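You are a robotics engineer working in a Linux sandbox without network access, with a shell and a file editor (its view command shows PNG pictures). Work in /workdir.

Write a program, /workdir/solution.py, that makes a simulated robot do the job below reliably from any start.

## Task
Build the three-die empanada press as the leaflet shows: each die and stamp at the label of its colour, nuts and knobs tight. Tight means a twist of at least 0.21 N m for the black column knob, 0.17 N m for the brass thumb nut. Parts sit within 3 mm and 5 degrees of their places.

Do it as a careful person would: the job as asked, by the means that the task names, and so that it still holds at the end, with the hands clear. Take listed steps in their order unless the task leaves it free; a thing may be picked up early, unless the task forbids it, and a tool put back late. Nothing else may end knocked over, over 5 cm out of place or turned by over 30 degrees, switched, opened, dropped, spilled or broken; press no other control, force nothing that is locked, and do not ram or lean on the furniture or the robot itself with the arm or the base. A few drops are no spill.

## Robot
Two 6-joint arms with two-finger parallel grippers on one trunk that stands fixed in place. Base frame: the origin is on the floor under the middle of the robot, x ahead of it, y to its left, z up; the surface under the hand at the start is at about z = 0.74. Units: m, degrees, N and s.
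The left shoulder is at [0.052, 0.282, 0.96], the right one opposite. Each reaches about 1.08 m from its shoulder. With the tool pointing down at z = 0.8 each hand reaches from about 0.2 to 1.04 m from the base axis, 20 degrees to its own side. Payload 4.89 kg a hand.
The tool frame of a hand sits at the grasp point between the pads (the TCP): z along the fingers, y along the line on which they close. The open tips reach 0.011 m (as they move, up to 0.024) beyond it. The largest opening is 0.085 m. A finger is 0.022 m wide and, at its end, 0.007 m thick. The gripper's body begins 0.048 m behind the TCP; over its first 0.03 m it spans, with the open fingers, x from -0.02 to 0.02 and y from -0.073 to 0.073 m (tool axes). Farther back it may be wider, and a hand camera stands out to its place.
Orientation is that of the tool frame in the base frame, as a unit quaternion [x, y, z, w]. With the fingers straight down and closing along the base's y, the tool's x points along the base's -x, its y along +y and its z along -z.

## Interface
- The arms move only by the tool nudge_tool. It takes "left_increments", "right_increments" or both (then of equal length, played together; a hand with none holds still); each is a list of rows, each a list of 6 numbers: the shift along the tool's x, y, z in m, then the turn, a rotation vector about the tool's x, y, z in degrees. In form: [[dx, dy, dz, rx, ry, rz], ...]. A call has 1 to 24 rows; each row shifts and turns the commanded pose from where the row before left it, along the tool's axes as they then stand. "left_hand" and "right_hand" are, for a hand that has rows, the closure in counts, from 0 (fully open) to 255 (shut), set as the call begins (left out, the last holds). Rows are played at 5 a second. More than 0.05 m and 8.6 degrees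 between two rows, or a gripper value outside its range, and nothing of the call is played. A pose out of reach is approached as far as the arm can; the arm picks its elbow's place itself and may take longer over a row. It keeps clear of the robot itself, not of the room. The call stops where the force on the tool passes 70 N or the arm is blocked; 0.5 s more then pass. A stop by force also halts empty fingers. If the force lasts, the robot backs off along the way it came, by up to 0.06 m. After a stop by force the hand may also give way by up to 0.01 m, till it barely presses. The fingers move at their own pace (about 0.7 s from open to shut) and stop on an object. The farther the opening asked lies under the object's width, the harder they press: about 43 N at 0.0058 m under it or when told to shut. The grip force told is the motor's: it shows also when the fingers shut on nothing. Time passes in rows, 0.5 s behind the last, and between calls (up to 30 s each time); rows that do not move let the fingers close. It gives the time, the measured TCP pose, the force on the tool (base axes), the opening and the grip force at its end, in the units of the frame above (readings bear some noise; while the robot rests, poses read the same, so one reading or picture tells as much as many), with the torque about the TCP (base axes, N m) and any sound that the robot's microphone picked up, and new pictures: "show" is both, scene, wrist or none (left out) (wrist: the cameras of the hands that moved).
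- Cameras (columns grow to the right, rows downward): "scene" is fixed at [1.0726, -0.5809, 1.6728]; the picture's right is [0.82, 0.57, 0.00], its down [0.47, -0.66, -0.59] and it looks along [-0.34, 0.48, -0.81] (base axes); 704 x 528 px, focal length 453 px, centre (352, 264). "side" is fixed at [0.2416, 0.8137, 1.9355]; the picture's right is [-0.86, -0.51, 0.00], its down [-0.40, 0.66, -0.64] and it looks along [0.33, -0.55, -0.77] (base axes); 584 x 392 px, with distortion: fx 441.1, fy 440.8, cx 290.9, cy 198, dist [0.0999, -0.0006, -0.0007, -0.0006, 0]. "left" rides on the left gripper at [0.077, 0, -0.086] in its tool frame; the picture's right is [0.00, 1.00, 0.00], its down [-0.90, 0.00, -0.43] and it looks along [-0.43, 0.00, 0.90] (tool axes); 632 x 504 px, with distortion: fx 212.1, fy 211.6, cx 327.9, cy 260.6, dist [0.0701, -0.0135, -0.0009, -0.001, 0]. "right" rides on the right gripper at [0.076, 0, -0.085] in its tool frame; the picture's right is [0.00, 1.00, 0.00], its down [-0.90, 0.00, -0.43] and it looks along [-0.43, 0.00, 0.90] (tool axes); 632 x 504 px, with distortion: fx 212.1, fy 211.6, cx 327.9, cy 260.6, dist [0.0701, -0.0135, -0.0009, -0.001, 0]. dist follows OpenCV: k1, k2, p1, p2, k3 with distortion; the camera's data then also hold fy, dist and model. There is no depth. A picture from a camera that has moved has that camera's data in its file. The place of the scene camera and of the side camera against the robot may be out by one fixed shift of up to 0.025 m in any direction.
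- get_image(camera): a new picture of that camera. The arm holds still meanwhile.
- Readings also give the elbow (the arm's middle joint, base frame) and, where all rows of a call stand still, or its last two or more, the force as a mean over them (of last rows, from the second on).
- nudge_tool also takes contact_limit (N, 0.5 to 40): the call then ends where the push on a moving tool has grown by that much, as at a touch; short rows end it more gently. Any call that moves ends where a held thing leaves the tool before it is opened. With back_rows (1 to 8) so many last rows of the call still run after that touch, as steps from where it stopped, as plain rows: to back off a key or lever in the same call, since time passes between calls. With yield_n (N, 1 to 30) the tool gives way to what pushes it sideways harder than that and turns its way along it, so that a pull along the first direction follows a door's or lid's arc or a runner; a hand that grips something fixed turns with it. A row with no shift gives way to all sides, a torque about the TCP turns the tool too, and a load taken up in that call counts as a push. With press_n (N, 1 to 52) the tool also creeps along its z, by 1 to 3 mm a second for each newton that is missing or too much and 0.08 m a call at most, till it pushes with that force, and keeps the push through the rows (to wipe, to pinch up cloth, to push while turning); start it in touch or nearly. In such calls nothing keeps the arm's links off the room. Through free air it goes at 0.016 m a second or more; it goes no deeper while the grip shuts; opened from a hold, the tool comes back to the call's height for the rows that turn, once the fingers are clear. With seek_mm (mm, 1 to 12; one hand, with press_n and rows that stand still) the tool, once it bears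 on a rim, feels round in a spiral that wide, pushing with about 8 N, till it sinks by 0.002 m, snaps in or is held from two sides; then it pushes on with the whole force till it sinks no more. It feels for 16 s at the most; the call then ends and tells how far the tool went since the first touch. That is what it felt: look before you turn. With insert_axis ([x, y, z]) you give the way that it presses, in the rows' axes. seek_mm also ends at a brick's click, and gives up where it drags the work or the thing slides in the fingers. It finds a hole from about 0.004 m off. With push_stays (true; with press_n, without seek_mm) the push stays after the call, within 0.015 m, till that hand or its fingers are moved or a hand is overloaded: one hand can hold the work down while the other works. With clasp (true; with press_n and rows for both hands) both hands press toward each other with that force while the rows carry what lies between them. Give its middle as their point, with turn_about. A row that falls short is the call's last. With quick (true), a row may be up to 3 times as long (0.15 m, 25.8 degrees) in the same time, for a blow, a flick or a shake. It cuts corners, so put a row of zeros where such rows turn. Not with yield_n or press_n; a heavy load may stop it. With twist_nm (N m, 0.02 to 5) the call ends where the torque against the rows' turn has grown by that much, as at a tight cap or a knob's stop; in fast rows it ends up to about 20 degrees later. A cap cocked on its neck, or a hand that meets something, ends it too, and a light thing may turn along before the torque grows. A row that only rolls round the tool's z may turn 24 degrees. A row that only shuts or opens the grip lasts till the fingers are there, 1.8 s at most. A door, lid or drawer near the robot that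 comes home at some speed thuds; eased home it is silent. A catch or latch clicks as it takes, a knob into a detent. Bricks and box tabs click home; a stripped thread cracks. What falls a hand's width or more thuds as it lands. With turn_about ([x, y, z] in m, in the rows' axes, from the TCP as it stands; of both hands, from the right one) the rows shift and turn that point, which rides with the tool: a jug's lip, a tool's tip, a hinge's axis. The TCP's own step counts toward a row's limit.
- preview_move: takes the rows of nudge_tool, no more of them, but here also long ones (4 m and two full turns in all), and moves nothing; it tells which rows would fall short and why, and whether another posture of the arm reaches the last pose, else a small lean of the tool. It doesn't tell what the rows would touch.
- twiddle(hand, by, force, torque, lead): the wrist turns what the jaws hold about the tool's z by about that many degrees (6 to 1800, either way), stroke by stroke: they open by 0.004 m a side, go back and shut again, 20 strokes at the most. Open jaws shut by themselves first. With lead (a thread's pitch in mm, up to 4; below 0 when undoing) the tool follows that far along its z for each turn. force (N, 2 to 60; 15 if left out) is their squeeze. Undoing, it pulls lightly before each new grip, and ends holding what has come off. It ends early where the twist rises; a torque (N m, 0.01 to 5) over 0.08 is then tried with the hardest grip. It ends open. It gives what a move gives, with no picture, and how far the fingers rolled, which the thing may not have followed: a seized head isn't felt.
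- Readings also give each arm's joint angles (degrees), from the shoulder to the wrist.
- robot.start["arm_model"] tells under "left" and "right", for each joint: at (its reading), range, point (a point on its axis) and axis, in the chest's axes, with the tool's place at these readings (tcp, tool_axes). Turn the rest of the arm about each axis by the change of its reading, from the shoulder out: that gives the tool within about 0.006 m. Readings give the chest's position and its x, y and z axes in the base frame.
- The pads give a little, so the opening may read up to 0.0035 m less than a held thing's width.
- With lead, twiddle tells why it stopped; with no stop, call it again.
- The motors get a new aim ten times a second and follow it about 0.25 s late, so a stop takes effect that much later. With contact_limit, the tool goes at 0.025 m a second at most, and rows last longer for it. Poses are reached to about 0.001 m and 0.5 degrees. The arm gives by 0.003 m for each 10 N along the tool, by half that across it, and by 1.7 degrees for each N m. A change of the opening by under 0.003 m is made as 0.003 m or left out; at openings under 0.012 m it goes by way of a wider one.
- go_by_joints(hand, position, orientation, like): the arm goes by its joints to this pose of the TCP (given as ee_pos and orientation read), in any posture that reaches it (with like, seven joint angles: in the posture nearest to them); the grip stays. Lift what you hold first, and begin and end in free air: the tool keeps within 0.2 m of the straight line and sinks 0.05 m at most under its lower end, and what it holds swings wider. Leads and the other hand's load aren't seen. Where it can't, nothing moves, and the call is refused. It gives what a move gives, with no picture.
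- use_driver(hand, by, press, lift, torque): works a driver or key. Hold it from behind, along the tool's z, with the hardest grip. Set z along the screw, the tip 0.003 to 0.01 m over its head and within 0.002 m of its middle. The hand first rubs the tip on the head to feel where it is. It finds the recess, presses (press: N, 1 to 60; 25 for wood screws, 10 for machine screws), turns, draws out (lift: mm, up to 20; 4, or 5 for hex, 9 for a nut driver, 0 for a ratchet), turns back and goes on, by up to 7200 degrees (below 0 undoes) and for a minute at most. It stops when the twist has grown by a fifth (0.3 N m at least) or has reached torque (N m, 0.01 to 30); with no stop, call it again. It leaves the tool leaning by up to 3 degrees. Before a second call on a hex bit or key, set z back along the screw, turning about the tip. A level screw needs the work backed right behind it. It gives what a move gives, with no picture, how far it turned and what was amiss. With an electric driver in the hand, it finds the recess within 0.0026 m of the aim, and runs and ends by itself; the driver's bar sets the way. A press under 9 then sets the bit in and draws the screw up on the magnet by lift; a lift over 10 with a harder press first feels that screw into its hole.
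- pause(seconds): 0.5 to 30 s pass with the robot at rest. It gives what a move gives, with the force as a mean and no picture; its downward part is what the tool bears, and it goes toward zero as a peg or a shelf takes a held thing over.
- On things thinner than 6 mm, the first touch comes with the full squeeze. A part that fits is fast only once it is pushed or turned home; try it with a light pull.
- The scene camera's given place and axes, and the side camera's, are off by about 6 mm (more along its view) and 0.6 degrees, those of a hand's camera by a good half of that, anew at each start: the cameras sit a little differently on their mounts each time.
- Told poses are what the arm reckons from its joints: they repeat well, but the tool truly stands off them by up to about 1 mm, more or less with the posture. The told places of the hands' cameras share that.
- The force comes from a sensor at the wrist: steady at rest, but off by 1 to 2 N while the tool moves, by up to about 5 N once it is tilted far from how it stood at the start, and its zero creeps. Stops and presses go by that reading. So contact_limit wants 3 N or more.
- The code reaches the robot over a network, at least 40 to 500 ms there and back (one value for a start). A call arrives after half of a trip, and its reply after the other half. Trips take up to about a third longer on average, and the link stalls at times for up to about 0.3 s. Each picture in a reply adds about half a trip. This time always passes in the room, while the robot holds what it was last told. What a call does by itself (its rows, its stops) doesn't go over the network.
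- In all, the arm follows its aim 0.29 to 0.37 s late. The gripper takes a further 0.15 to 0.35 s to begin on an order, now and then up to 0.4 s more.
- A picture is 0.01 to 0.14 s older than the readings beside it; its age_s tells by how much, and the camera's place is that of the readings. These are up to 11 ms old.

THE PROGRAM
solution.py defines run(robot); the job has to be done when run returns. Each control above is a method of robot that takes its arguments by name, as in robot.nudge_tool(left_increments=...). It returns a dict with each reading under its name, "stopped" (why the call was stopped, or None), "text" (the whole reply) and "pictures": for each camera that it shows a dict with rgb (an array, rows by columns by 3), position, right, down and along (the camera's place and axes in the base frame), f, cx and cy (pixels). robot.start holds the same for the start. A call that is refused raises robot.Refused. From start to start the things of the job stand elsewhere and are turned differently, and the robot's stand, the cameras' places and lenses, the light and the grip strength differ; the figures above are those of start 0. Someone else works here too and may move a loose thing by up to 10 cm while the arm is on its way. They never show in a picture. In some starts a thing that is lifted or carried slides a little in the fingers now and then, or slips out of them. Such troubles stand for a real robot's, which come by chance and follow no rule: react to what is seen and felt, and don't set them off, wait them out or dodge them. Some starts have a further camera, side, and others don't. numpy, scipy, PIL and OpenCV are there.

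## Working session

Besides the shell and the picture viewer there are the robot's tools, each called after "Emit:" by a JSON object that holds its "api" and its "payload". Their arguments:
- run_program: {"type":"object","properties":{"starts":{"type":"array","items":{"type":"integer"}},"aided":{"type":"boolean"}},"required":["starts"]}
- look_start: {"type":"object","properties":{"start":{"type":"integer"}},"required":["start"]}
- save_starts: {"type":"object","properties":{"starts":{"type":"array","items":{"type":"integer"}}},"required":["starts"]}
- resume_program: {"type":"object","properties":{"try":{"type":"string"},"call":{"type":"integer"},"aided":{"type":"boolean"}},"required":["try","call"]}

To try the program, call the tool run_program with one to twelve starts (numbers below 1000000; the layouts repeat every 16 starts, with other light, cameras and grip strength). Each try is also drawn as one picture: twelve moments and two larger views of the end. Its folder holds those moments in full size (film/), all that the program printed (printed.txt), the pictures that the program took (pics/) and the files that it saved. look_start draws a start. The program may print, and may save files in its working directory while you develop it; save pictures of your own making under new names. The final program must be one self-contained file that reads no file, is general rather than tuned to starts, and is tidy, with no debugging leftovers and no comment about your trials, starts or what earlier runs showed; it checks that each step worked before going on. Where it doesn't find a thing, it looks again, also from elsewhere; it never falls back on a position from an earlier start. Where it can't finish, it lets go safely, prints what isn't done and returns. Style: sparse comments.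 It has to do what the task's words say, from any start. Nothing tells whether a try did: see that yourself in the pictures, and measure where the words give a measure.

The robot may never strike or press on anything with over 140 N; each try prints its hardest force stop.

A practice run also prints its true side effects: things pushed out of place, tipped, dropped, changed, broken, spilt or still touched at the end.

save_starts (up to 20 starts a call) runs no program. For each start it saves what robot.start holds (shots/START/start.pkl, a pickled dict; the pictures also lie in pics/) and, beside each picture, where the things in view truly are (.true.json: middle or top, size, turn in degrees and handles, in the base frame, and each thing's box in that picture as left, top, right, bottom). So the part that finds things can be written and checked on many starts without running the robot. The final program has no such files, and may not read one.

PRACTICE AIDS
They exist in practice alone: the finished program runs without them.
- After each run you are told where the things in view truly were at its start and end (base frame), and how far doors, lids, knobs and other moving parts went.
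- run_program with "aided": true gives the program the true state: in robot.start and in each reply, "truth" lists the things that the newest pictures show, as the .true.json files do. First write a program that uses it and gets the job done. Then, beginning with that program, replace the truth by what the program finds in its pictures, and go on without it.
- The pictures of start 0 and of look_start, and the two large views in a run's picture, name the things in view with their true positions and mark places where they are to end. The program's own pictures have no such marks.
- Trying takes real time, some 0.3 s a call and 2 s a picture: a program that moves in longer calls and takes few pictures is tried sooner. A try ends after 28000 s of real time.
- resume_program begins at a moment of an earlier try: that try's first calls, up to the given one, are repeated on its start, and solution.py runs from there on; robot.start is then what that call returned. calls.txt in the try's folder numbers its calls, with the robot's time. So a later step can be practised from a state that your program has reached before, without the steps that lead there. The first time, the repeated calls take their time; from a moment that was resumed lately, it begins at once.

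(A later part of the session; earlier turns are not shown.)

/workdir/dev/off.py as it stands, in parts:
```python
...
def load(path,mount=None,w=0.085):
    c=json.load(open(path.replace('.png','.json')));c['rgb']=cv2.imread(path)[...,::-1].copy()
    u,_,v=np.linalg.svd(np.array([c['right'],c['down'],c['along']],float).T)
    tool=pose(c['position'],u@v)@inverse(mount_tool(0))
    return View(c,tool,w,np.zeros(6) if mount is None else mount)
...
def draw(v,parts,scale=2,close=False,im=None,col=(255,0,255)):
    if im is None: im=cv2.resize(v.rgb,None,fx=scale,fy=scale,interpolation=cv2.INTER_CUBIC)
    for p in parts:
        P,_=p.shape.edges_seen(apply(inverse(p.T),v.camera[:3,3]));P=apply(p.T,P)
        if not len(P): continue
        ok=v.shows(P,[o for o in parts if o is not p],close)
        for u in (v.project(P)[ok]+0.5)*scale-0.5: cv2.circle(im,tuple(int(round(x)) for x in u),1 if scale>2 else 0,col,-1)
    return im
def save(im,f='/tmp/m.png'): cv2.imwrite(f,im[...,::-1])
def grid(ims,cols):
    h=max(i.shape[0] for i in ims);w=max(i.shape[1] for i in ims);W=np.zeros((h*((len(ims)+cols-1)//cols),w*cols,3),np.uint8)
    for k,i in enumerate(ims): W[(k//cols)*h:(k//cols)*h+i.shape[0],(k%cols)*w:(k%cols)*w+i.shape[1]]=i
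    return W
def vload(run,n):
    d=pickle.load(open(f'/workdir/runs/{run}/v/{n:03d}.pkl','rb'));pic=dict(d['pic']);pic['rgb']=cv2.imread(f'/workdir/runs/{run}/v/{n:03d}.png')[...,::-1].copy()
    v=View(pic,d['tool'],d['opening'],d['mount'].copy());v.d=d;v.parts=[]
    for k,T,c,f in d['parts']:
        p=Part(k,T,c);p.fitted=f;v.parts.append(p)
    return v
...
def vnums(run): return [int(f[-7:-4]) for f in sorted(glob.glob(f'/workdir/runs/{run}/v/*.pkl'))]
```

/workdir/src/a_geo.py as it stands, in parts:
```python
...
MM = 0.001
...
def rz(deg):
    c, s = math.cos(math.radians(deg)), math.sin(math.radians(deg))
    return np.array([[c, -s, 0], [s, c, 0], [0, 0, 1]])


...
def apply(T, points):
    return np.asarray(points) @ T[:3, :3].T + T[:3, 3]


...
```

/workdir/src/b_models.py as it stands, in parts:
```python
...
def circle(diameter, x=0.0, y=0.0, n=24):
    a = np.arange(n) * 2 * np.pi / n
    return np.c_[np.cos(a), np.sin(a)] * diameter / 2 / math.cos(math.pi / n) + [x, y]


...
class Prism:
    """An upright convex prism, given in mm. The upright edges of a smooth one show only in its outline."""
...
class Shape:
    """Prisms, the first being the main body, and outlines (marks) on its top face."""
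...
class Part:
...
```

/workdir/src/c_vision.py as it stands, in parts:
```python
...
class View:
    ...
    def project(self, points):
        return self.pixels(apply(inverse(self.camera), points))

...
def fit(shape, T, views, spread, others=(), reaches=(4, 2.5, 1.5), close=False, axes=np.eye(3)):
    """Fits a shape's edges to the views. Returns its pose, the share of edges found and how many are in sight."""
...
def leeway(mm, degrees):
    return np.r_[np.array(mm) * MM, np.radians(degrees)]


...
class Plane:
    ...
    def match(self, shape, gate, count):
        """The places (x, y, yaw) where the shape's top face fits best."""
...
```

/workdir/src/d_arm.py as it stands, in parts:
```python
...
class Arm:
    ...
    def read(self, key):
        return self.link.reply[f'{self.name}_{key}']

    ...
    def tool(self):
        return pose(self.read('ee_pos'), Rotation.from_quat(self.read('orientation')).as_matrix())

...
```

View /tmp/m.png

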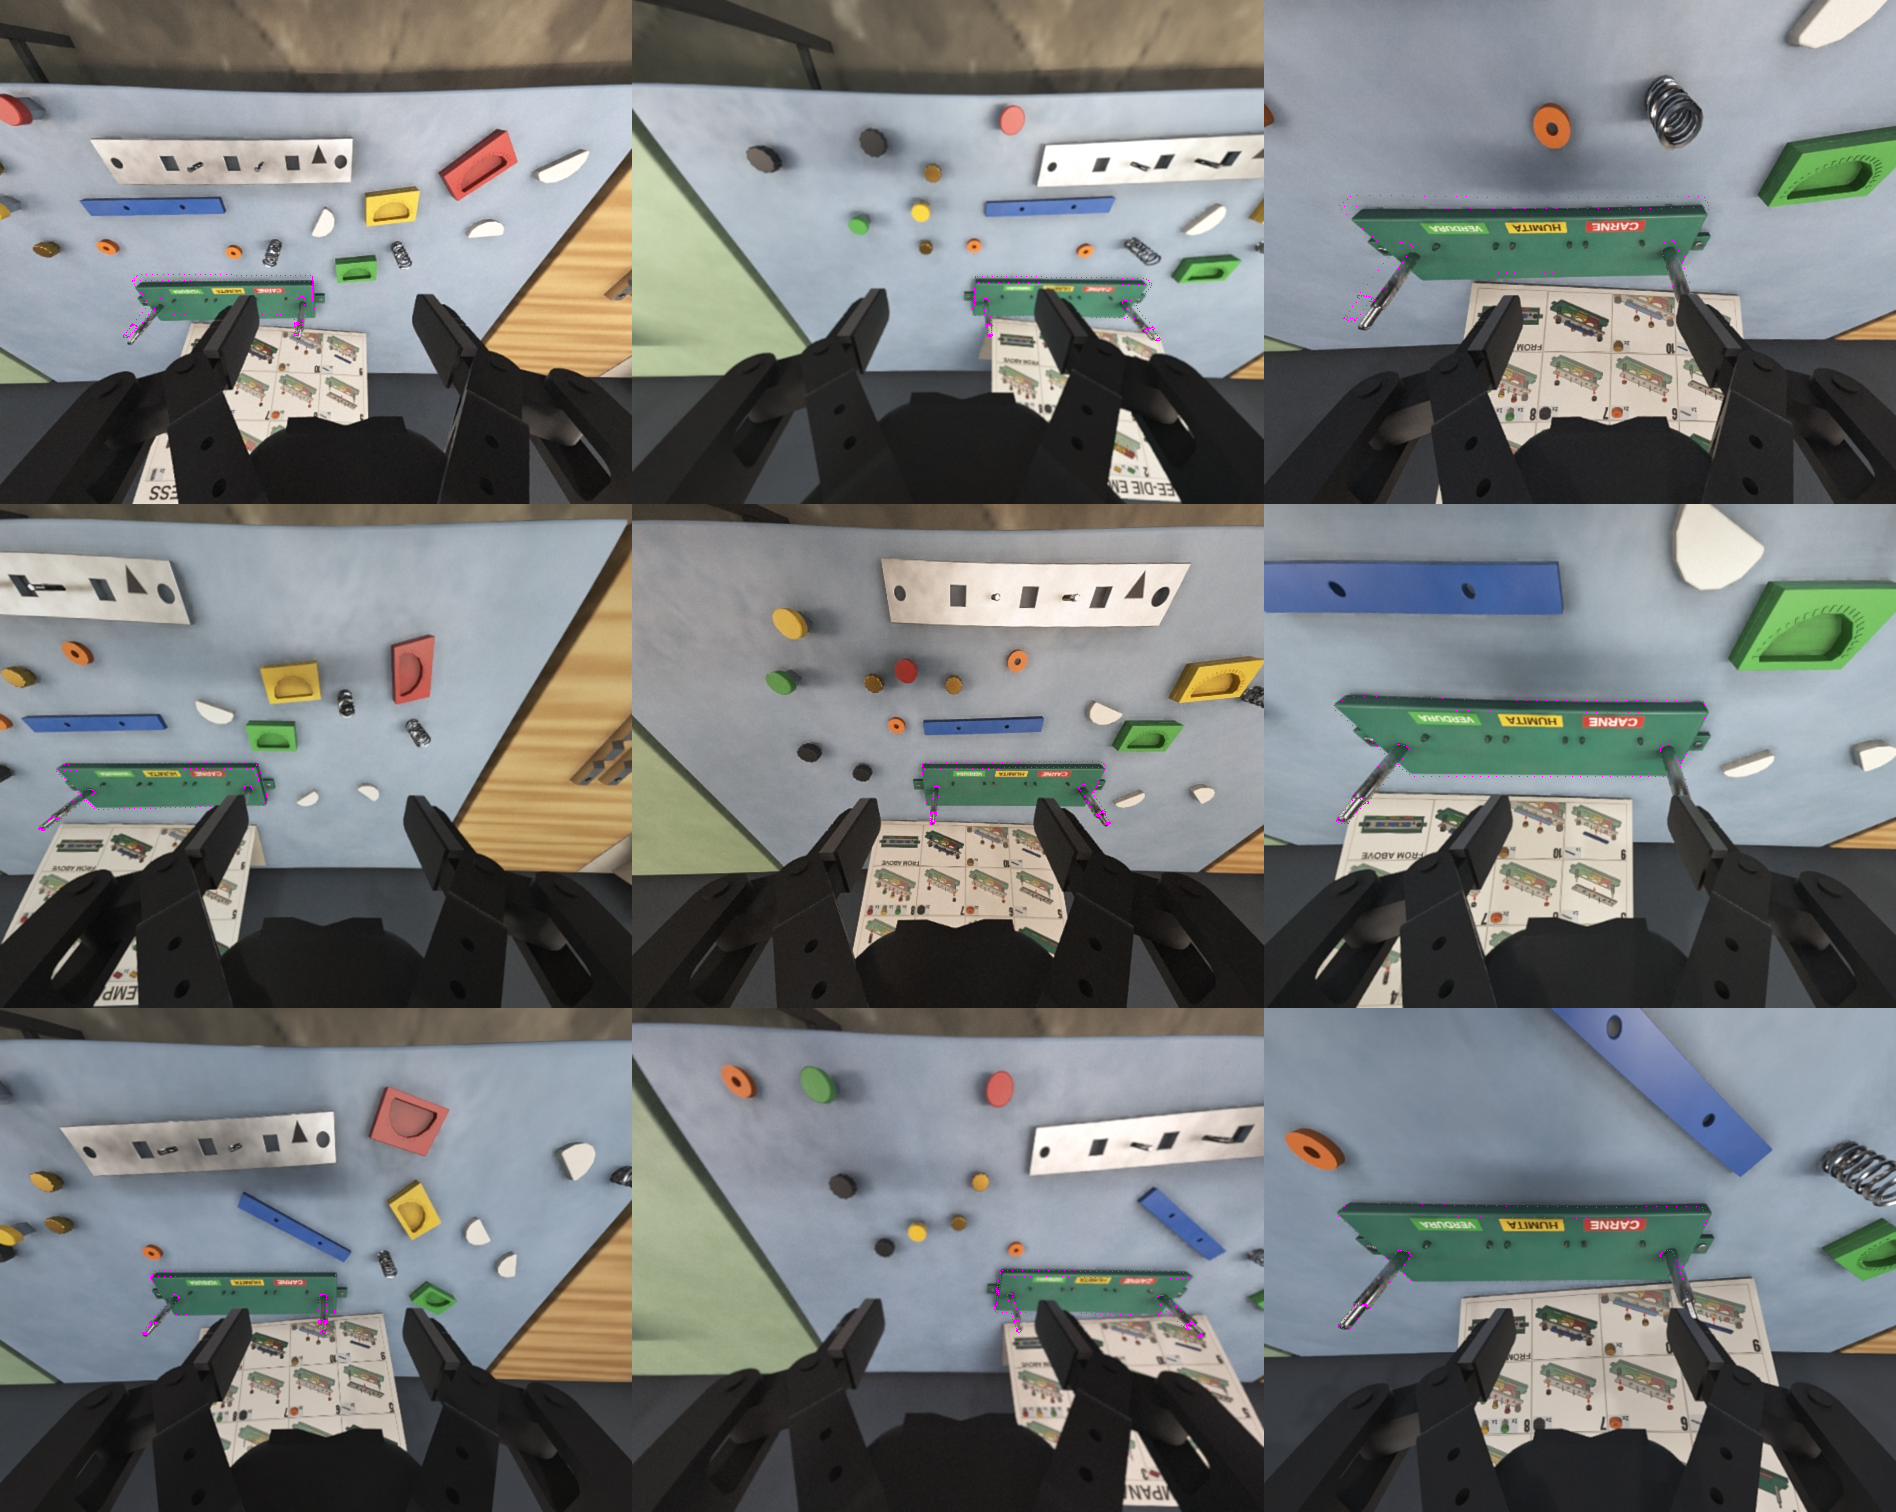

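```bash
cd /workdir; for s in 17 19; do echo == $s; grep -B4 -A3 -E 'TROUBLE' runs/023_start$s/log.txt | grep -v -E 'inspect|DONE|grasp|refit' | cut -c1-150 | head -48; done
```

```text
== 17
34 137 plan green die (left,(6.00,-0.00),10,10,180) -90 [0.85 0.19]
39    ! stopped in row 7 (left hand): the held thing left the tool; the commanded pose is now the measured one
39 152 TROUBLE die 3 the green die slipped out of the left hand
40 160 found green die [0.962 0.338] (0.85,0.95,[-0.28 -0.36 0.6])
40 160 plan green die (left,(-6.00,-0.00),10,22,180) 90 [0.85 0.19]
--
169 569 plan collar (right,(0.00,0.00),1.50,45,180) -30 direct
176    ! stopped in row 5 (right hand): the held thing left the tool; the commanded pose is now the measured one
176 592 TROUBLE collar 2 the collar slipped out of the right hand
177 597 found collar [0.827 -0.343] (0.91,0.94,[-0.26 0.48 0.58])
177 597 plan collar (right,(0.00,0.00),1.50,45,180) -30 direct
--
201 680 plan knob (right,(0.00,0.00),7,45,180) 15 direct
207 703 hold knob [-6.1 -0.4 -7.6] [0.1 15.3 0] 0.54 0.81 16
207 703 TROUBLE knob 2 the knob has slid too far in the fingers
210 714 plan knob (right,(0.00,0.00),7,45,180) 15 direct
211 718 plan knob (right,(0.00,0.00),7,45,180) 15 direct
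216 733 hold knob [-6.1 -0.3 -7.8] [0.1 15.1 0] 0.61 0.82 16
216 733 TROUBLE knob 2 the knob has slid too far in the fingers
219 744 plan knob (right,(0.00,0.00),7,45,180) 15 direct
220 748 plan knob (right,(0.00,0.00),7,45,180) 15 direct
225 763 hold knob [-6 -0.3 -7.7] [0 15 0] 0.56 0.83 16
225 763 TROUBLE knob 2 the knob has slid too far in the fingers
228 774 plan knob (right,(0.00,0.00),7,45,180) 15 direct
233 790 hold knob [-6.4 -0.5 -7.5] [0.1 15.1 0] 0.58 0.72 16
233 790 TROUBLE knob 2 the knob has slid too far in the fingers
236 800 plan knob (right,(0.00,0.00),7,45,180) 15 direct
237 805 plan knob (right,(0.00,0.00),7,45,180) 15 direct
242    ! stopped in row 6 (right hand): the held thing left the tool; the commanded pose is now the measured one
242 818 TROUBLE knob 2 the knob slipped out of the right hand
== 19
125 416 plan platen (left,(3.00,-40.00),22,45,180) 85 direct
131 438 hold platen [-0.8 -0.1 -1.3] [-0.1 1 0.5] 0.25 0.25 204
131 438 TROUBLE platen the platen does not sit in the fingers as it should
134 448 plan platen (left,(3.00,40.00),22,45,180) 95 direct
136 457 found platen [0.818 0.07] (0.73,0.82,[0.02 0.09 0.09])
--
174 578 down -1.65 [-0.05 -0.55] [-1.4 0.4 -0.4]
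178 592 TROUBLE knob 1 the knob is not in its place
192 653 TROUBLE knob 1 the knob is not in sight
207 719 TROUBLE knob 1 the knob is not in sight
222 785 TROUBLE knob 1 the knob is not in sight
237 849 TROUBLE knob 1 the knob is not in sight
```

```bash
cd /workdir; cat runs/023_*/log.txt | grep -E ' hold ' | sed 's/red //;s/green //;s/yellow //' | awk '{print $4, $(NF-2)">"$(NF-1), $NF}' | sort | awk '{split($2,b,">"); a[$1]=a[$1]" "(b[1]==b[2]?b[1]:$2)"/"$3} END{for(k in a) print k, a[k]}'; for s in 20 26 28; do echo == $s; grep -B4 -A3 -E 'TROUBLE' runs/023_start$s/log.txt | grep -v -E 'inspect|DONE|refit' | cut -c1-150 | head -32; done
```

```text
pad  0.27>0.59/51 0.63/51 0.71/51 0.72/51 0.74/31 0.77/51 0.79/51 0.82/50 0.82/51 0.84/31 0.84/51 0.86/51 0.89/30 0.91/31 0.92/31 0.92/31 0.92/48 0.92/49 0.93/30 0.93/49 0.94/30 0.94/31 0.94/48 0.94/49 0.95/30 0.95/31 0.95/48 0.95/49 0.96/31 0.96/31 0.96/49 0.97/31 0.97/31 0.97/31 0.98/31
nut  0.57>0.82/16 0.70/33 0.72/28 0.73/28 0.73/31 0.75/27 0.75/29 0.83/32
die  0.77/66 0.77/77 0.78/77 0.79/107 0.79/81 0.81/105 0.85/105 0.85/105 0.86/105 0.88/105 0.88/66 0.88/78 0.88/78 0.88/78 0.88/79 0.89/78 0.89/81 0.89/82 0.90/78 0.90/79 0.91/78 0.92/77 0.92/78 0.92/79 0.92/81 0.93/81 0.95/81 0.95/81 0.96/81 0.97/76
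platen  0.12/190 0.12/190 0.13/190 0.13/190 0.15/190 0.25/204 0.64/213 0.65/210 0.70/198 0.72/114 0.72/214 0.73/207 0.74/189
knob  0.49/16 0.51>0.79/16 0.54>0.81/16 0.56>0.83/16 0.56>0.85/18 0.58>0.72/16 0.58>0.75/28 0.58>0.82/18 0.58>0.82/27 0.59>0.76/20 0.59>0.84/16 0.61>0.82/16 0.65>0.78/28 0.68/26 0.68/27 0.68/31 0.71/27 0.71>0.86/31 0.72/30 0.74/28
spring  0.69>0.85/41 0.71>0.88/37 0.74/38 0.75/36 0.75/38 0.76/39 0.77/39 0.77/40 0.79/38 0.79/40 0.81/16 0.82/38 0.83/40 0.84/37 0.84/38 0.85/38 0.86/41 0.88/38
stamp  0.77/16 0.77/16 0.79/27 0.80/16 0.82/16 0.84/16 0.85/28 0.88/28 0.88/29 0.91/27 0.93/27 0.97/27
collar  0.85/37 0.85/38 0.90/36 0.92/36 0.92/37 0.92/38 0.93/35 0.94/36 0.94/37 0.94/37 0.96/36 0.96/37 0.96/38 0.97/37
bar  0.79/80 0.79/80 0.89/69 0.90/51 0.92/71
== 20
66 196 plan pad (left,(5.00,-2.00),6,30,0) 103 direct
70 208 grasp pad [-0.18 -0.25 0.46] 52.50 32.30
71    ! stopped in row 22 (left hand): the held thing left the tool; the commanded pose is now the measured one
71 214 TROUBLE pad 1 the left arm was stopped: stopped in row 22 (left hand): the held thing left the tool; the commanded pose is now the measured one
72 216 plan pad (left,(5.00,-2.00),6,30,0) 103 direct
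76 228 grasp pad [0.35 0.39 0.26] 52.50 32.30
--
83 259 down 16.44 [-3.7 2.2] [-5 0.7 3.8]
84    ! the left tool went since the first touch: [0.0032, -0.0034, 0.002]
84 276 seek 18.46 [-0.189 -0.577] [-5.1 -0.2 8]
86 279 hold pad [0.8 0.3 -9.1] [0.2 -13.9 2.3] 0.27 0.59 51
86 279 TROUBLE pad 1 the pad has slid too far in the fingers
89 288 plan pad (left,(-5.00,2.00),6,35,180) -77 [0.76 0.34]
93 299 grasp pad [-0.52 -0.26 -0.97] 52.50 32.70
--
116    ! the left tool went since the first touch: [0.0055, -0.0013, 0.0014]
116 390 seek 19.98 [5.8 -1.4] [-5.5 1.1 7.8]
117    ! the left tool went since the first touch: [0.0028, 0.0051, 0.0002]
117 408 seek 20.29 [8.4 3.3] [-4.3 1.5 8.1]
118 408 TROUBLE pad 1 the pad did not go in
121 418 plan pad (left,(5.00,-2.00),6,35,180) 103 direct
125 426 grasp pad [-0.06 -0.3 -0.47] 52.50 32.70
--
137    ! the left tool went since the first touch: [-0.0058, 0.0009, -0.0001]
137 486 seek 12.82 [-5.4 0.9] [-1.3 1.1 7.6]
138    ! the left tool went since the first touch: [-0.0017, -0.006, -0.0001]
138 503 seek 12.83 [-6.9 -4.8] [-1.4 1.1 7.7]
139 504 TROUBLE pad 1 the pad did not go in
142 513 plan pad (left,(5.00,-2.00),6,35,180) 103 direct
146 521 grasp pad [-0.03 0.28 0.23] 52.50 32.80
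--
159    ! the left tool went since the first touch: [-0.0059, 0.0007, 0.0]
== 26
153 505 plan collar (right,(0.00,0.00),1.50,45,180) -15 direct
158 522 grasp collar [-0.45 -0.05 0.28] 23.90 32.70
159    ! stopped in row 5 (right hand): the held thing left the tool; the commanded pose is now the measured one
159 524 TROUBLE collar 2 the collar slipped out of the right hand
160 528 found collar [0.916 -0.275] (0.91,0.87,[-0.24 0.5 0.54])
160 528 plan collar (right,(0.00,0.00),1.50,45,180) -15 direct
--
169 551 plan knob (right,(0.00,0.00),7,45,180) 15 direct
174 567 grasp knob [0.1 0.12 0.31] 31.20 33.10
175 573 hold knob [-5.2 0.1 -4.2] [-0 14.5 -0] 0.58 0.82 18
175 573 TROUBLE knob 1 the knob has slid too far in the fingers
177    ! heard: thud | stopped in row 21 (right hand): the held thing left the tool; the commanded pose is now the measured one
177 585 TROUBLE knob 1 no free way for the right arm
177 585 TROUBLE knob 1 no free way for the right arm
177 585 TROUBLE knob 1 no free way for the right arm
177 585 TROUBLE knob 1 no free way for the right arm
== 28
124 382 plan spring (right,(0.00,0.00),33,45,180) 0 direct
129 401 grasp spring [-0.52 0.36 0.52] 22.40 24.50
130    ! stopped in row 6 (right hand): the held thing left the tool; the commanded pose is now the measured one
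130 403 TROUBLE spring 2 the spring slipped out of the right hand
133 419 found spring [0.772 0.158] (0.51,0.59,[-0.23 0.01 0.01])
133 419 plan spring (right,(0.00,0.00),33,45,180) 15 direct
137 442 found spring [0.767 0.145] (0.64,0.56,[-0.62 0.01 -0])
137 442 plan spring (right,(0.00,0.00),33,45,180) 15 direct
145 480 found spring [1.06 0.101] (0.39,0.57,[-0.38 0.15 0.15])
145 480 TROUBLE spring 2 no way to take the spring
145 480 TROUBLE spring 2 no way to take the spring
145 480 TROUBLE spring 2 no way to take the spring
145 480 TROUBLE spring 2 no way to take the spring
```

```bash
cd /workdir/dev; grep -h -E 'hold platen|plan platen' ../runs/023_start{19,23,21,24}/log.txt | cut -c1-120 | head -14; sed -n '/plan knob/,/TROUBLE knob/p' ../runs/023_start19/log.txt | head -16 | cut -c1-140; cat > /tmp/a.py <<'E'
exec(open('off.py').read())
def held(run,n,s=2,box=None):
    v=vload(run,n);p=Part(v.d['held'],v.tool@v.d['in_hand']);im=draw(v,[p],s,close=True)
    if box:
        u=v.project(apply(p.T,[p.shape.centre]))[0].astype(int);im=im[(u[1]-box)*s:(u[1]+box)*s,(u[0]-box)*s:(u[0]+box)*s]
    return im
n23=[n for n in vnums('023_start23') if vload('023_start23',n).d['held']=='platen'][0]
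ims=[held('023_start19',131,1),held('023_start23',n23,1),held('023_start17',207,6,42),held('023_start26',175,6,42)]
v=vload('023_start19',175);ims.append(draw(v,v.parts,1))
v=vload('023_start19',176);ims.append(draw(v,v.parts,1))
save(grid(ims,3))
E
python3 /tmp/a.py
```

```text
125 416 plan platen (left,(3.00,-40.00),22,45,180) 85 direct
131 438 hold platen [-0.8 -0.1 -1.3] [-0.1 1 0.5] 0.25 0.25 204
134 448 plan platen (left,(3.00,40.00),22,45,180) 95 direct
136 457 plan platen (left,(3.00,-40.00),22,45,180) 85 direct
141 476 hold platen [-0.27 0.18 0.26] [0.42 0.38 -0.05] 0.70 0.70 198
120 338 plan platen (right,(-20.00,-35.00),22,45,180) 120 direct
126 361 hold platen [0.3 -0 -1.7] [-0.2 -1.1 0.1] 0.13 0.13 190
129 372 plan platen (left,(3.00,-40.00),22,45,180) 85 direct
135 402 plan platen (right,(-20.00,-35.00),22,45,180) 120 direct
141 426 hold platen [0.6 0.1 -1.3] [0.1 -0.17 -0.04] 0.15 0.15 190
144 438 plan platen (left,(3.00,-40.00),22,45,180) 85 direct
149 464 plan platen (right,(-20.00,-35.00),22,45,180) 120 direct
155 486 hold platen [0.8 0.11 -0.32] [0 -1.2 -0.2] 0.12 0.12 190
158 497 plan platen (right,(-20.00,-35.00),22,45,180) 120 direct
165 550 plan knob (right,(0.00,0.00),7,45,180) 0 direct
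167 560 refit knob [0.959 -0.148] 0.00 0.71 24
170 566 grasp knob [-0.26 0.3 0.26] 30.30 27.20
172 574 hold knob [-2.4 0.1 -7.6] [-0 7 -0] 0.51 0.79 16
174 578 down -1.65 [-0.05 -0.55] [-1.4 0.4 -0.4]
175 581 inspect knob [-0.07 -0.4 0.28] 0.15 -0.00 0.18 24
177 589 inspect knob [0.42 -0.19 0.92] 0.18 0.00 0.25 24
178 592 inspect knob [0.83 -0.24 0.15] 0.35 0.00 0.25 24
178 592 TROUBLE knob 1 the knob is not in its placeTraceback (most recent call last):
  File "/tmp/a.py", line 10, in <module>
    v=vload('023_start19',176);ims.append(draw(v,v.parts,1))
  File "<string>", line 34, in vload
FileNotFoundError: [Errno 2] No such file or directory: '/workdir/runs/023_start19/v/176.pkl'
```

View /tmp/m.png

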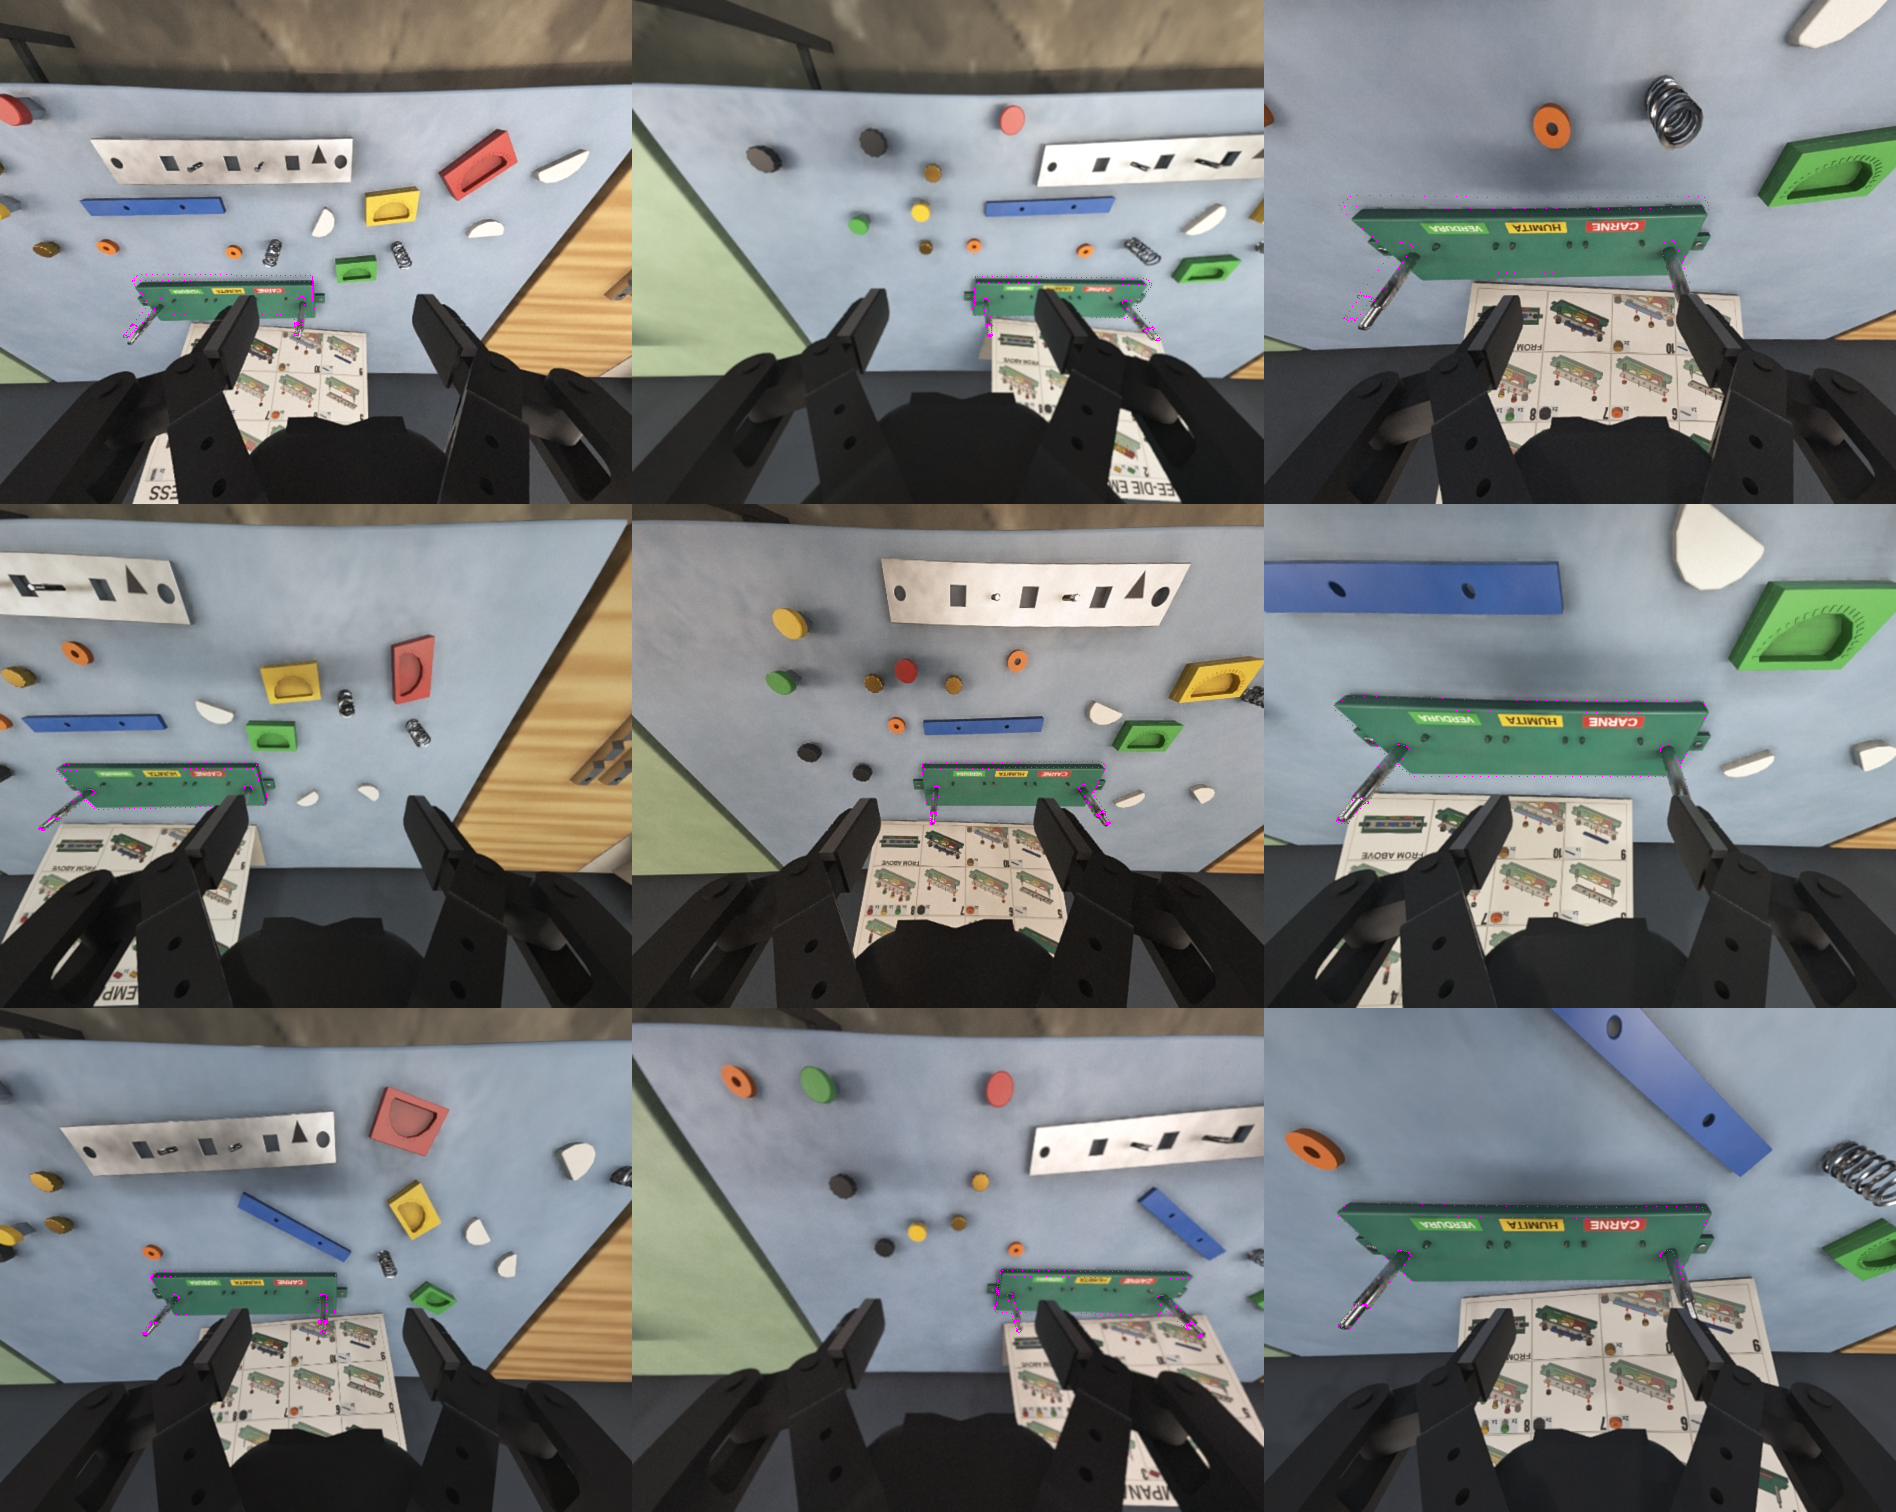

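```bash
cd /workdir/dev; sed -i 's/023_start19.,176/023_start19\x27,177/' /tmp/a.py; cat >> off.py <<'E'
def held(run,n,s=2,box=None):
    v=vload(run,n);p=Part(v.d['held'],v.tool@v.d['in_hand']);im=draw(v,[p],s,close=True)
    if box:
        u=v.project(apply(p.T,[p.shape.centre]))[0].astype(int);im=im[(u[1]-box)*s:(u[1]+box)*s,(u[0]-box)*s:(u[0]+box)*s]
    return im
E
python3 /tmp/a.py && echo saved
```

```text
saved
```

View /tmp/m.png

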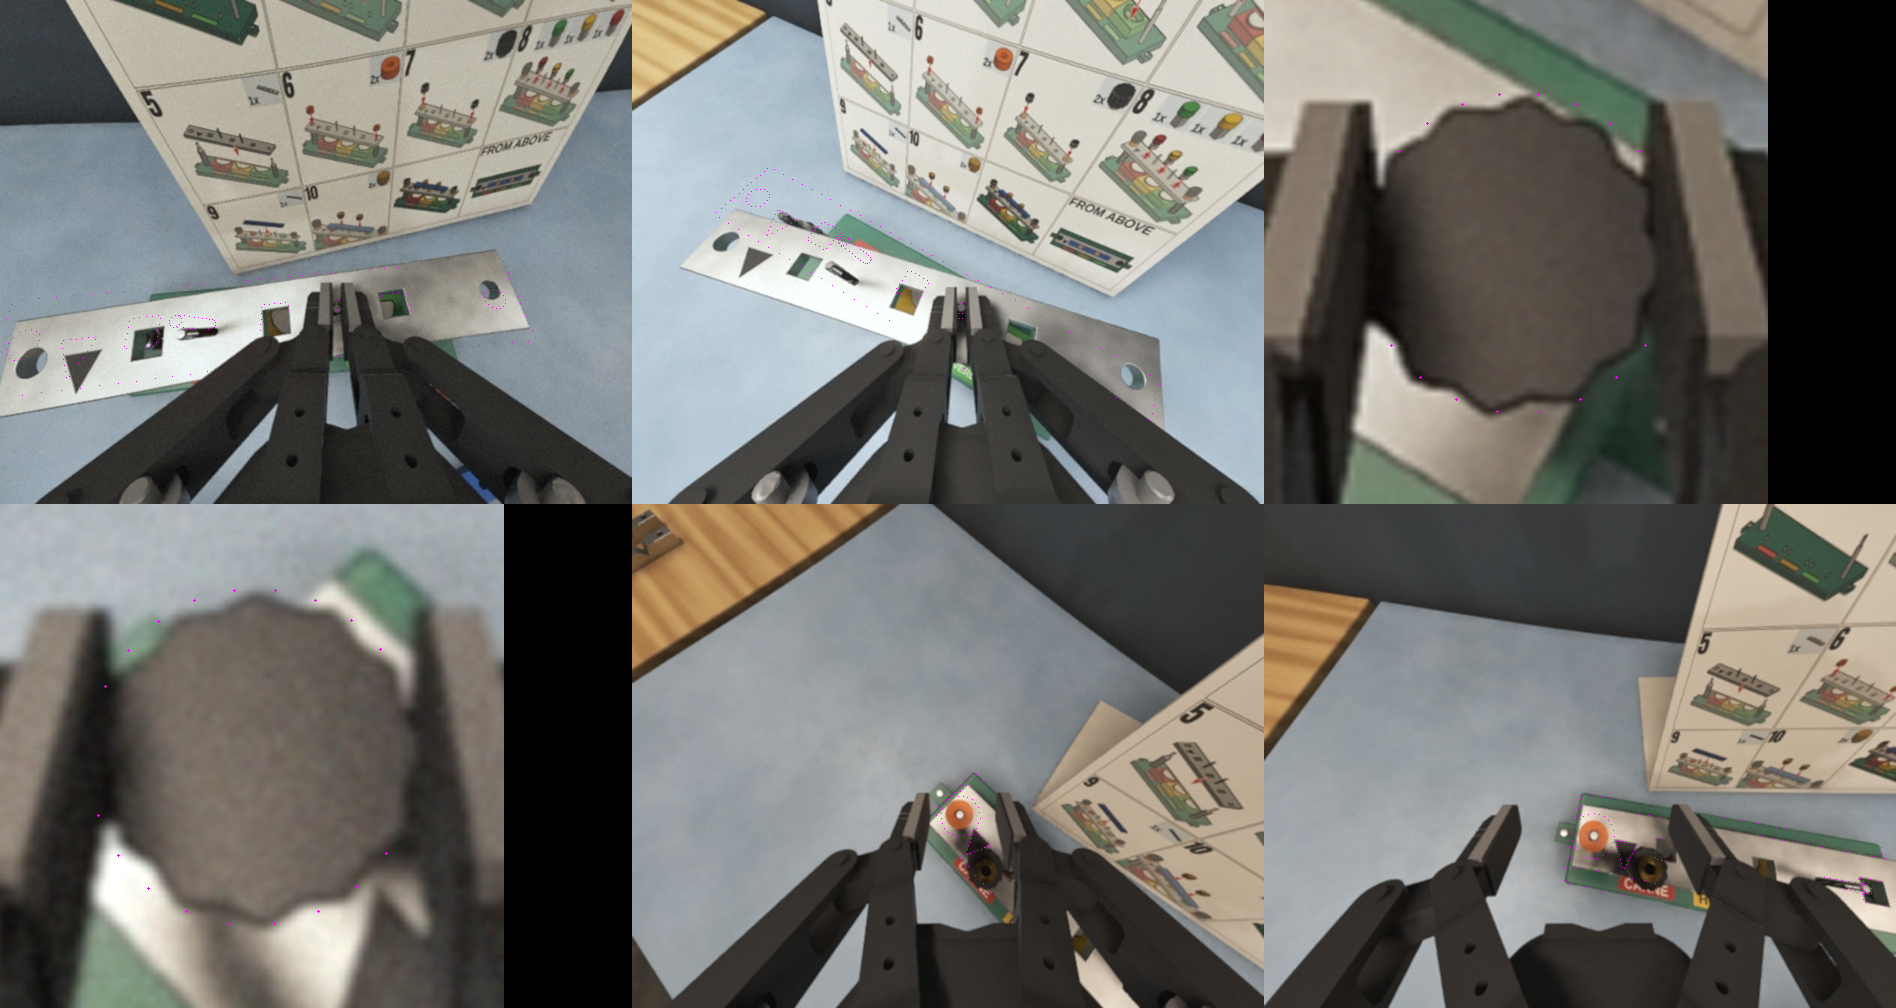

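```bash
cd /workdir; python3 - <<'E'
import re,glob
for f in sorted(glob.glob('runs/023_*/log.txt')):
    L=open(f).read().split('\n');out=[]
    for i,l in enumerate(L):
        m=re.match(r'(\d+) \d+ hold (.*?) \[(.*?)\] \[(.*?)\] (\S+) (\S+)',l)
        if m and m[5]==m[6]:
            d=[float(x) for x in m[3].split()];r=[float(x) for x in m[4].split()]
            if max(abs(d[0]),abs(d[1]))>1.6 or abs(d[2])>2.2 or max(map(abs,r))>2: out.append(f'{m[1]} {m[2]} {d} {r}')
    print(f[5:16],len([l for l in L if ' seek ' in l]),'seeks',out)
E
grep -h -B2 ' seek ' runs/023_start{17,19,21,23,24,25,26,27,28}/log.txt | grep -v '^--' | grep -v '  !' | cut -c1-110 | head -60; grep -h -E 'taken|passed' -A4 runs/023_start27/log.txt | cut -c1-120
```

```text
023_start17 0 seeks ['93 pad [2.6, 0.1, -1.1] [0.01, 0.1, 0.87]', '137 spring [-2.6, 0.3, 0.2] [0.1, 1.7, -0.0]']
023_start19 0 seeks ['85 pad [2.3, 0.2, -0.2] [0.0, 0.4, 1.0]']
023_start20 14 seeks ['78 pad [2.3, 0.1, -0.8] [-0.0, -0.0, 1.6]', '103 pad [-0.09, -0.19, -0.01] [-0.0, 0.1, -3.4]']
023_start21 1 seeks ['32 red die [0.4, 0.0, -3.1] [0.1, -1.7, 0.1]', '80 pad [1.7, 0.1, -0.7] [-0.0, -1.0, -0.1]']
023_start22 0 seeks []
023_start23 0 seeks ['80 pad [2.2, -0.2, -1.8] [-0.15, 0.46, -0.38]']
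023_start24 0 seeks ['116 pad [2.9, 0.1, -1.7] [-0.14, 0.47, 0.62]']
023_start25 0 seeks []
023_start26 0 seeks ['118 spring [-1.7, -0.4, -0.5] [0.0, 2.0, 0.0]']
023_start27 0 seeks ['31 red die [2.1, 0.2, -0.5] [0.1, 0.69, -0.02]', '89 pad [2.4, 0.1, -0.6] [-0.1, 0.8, 1.3]']
023_start28 0 seeks ['76 pad [2.0, -0.0, -0.9] [0.05, 0.4, -0.31]', '107 pad [1.5, 0.2, -0.3] [0.0, 0.3, 5.5]']
023_start31 0 seeks []
247 782 down 3.81 [0.242 -0.377] [-3.3 -0.3 -1.3]
248 800 seek 1.38 [-0.815 -1.03] [-0.7 1.3 5.3]
250 748 taken 10.00 [-1.9 -0.6 -1.8] [0.4 -1.2 -1.4]
251 750 passed [-0.7 1 -1.3] -0.08 0.83 90
255 759 down 14.21 [-0.04 -0.47] [-1.7 -0.6 -1.3]
260 778 touch 0.53 [-1.7 -0.5 0.1]
261 779 DONE bar cpu 62
261 779 plan nut (left,(0.00,0.00),5,45,180) -45 direct
```

```bash
cd /workdir/dev; cat > /tmp/a.py <<'E'
exec(open('off.py').read())
H={'knob':[],'nut':[]}
for run in sorted(glob.glob('../runs/023_*')+['../runs/022_start13']):
    run=run.split('/')[-1];seen=set()
    for n in vnums(run):
        d=pickle.load(open(f'/workdir/runs/{run}/v/{n:03d}.pkl','rb'))
        if d['held'] in H and len([1 for r,_ in H[d['held']] if r==run])<2: H[d['held']].append((run,vload(run,n)))
for kind,ds,z0,z1 in(('knob',(29.4,29.8,30.2,30.6,31.2),7,22),('nut',(22.2,22.6,23,23.4,23.8),5,19)):
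  for d in ds:
    for n in(24,40):
      SH=Shape([Prism(circle(d,n=n),z0,z1)],period=0);o=[]
      for run,v in H[kind]:
        T=v.tool@v.d['in_hand'];c=v.tool[:3,1];ax=rz(math.degrees(math.atan2(c[1],c[0]))-90)
        S,sh,cn=fit(SH,T,[v],leeway((3,0.4,1.5),(0.5,2,0)),close=True,axes=ax);o.append(np.r_[(S-T)[:3,3]@ax/MM,sh])
      o=np.array(o);print(kind,d,n,len(o),o.mean(0).round(2),o.std(0).round(2),o[:,3].min().round(2))
E
python3 /tmp/a.py
```

```text
knob 29.4 24 12 [ 0.53 -0.    0.53  0.73] [0.35 0.18 0.29 0.04] 0.61
knob 29.4 40 12 [0.44 0.01 0.71 0.7 ] [0.39 0.27 0.41 0.05] 0.6
knob 29.8 24 12 [0.39 0.04 0.09 0.74] [0.39 0.18 0.19 0.06] 0.59
knob 29.8 40 12 [0.32 0.06 0.21 0.72] [0.41 0.26 0.45 0.06] 0.6
knob 30.2 24 12 [ 0.21  0.02 -0.27  0.74] [0.43 0.17 0.26 0.06] 0.58
knob 30.2 40 12 [ 0.25  0.04 -0.25  0.73] [0.42 0.21 0.32 0.05] 0.61
knob 30.6 24 12 [ 0.08  0.03 -0.51  0.71] [0.48 0.17 0.34 0.06] 0.54
knob 30.6 40 12 [ 0.12  0.04 -0.76  0.72] [0.44 0.18 0.35 0.06] 0.62
knob 31.2 24 12 [-0.06  0.03 -0.65  0.62] [0.6  0.11 0.31 0.08] 0.49
knob 31.2 40 12 [-0.06  0.01 -1.26  0.64] [0.49 0.16 0.38 0.08] 0.51
nut 22.2 24 10 [0.34 0.04 0.18 0.76] [0.66 0.22 0.32 0.06] 0.67
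nut 22.2 40 10 [0.21 0.09 0.41 0.78] [0.58 0.27 0.35 0.06] 0.66
nut 22.6 24 10 [0.16 0.02 0.   0.77] [0.66 0.21 0.27 0.05] 0.71
nut 22.6 40 10 [0.09 0.05 0.   0.79] [0.59 0.26 0.47 0.05] 0.69
nut 23 24 10 [-0.06 -0.01 -0.28  0.77] [0.65 0.18 0.26 0.05] 0.69
nut 23 40 10 [-0.09 -0.   -0.49  0.77] [0.63 0.2  0.49 0.04] 0.7
nut 23.4 24 10 [-0.22  0.   -0.54  0.72] [0.59 0.15 0.28 0.06] 0.57
nut 23.4 40 10 [-0.21 -0.02 -0.89  0.74] [0.58 0.21 0.44 0.07] 0.57
nut 23.8 24 10 [-0.29 -0.08 -0.47  0.67] [0.53 0.17 0.25 0.07] 0.48
nut 23.8 40 10 [-0.37 -0.05 -0.83  0.68] [0.52 0.2  0.44 0.07] 0.52
```

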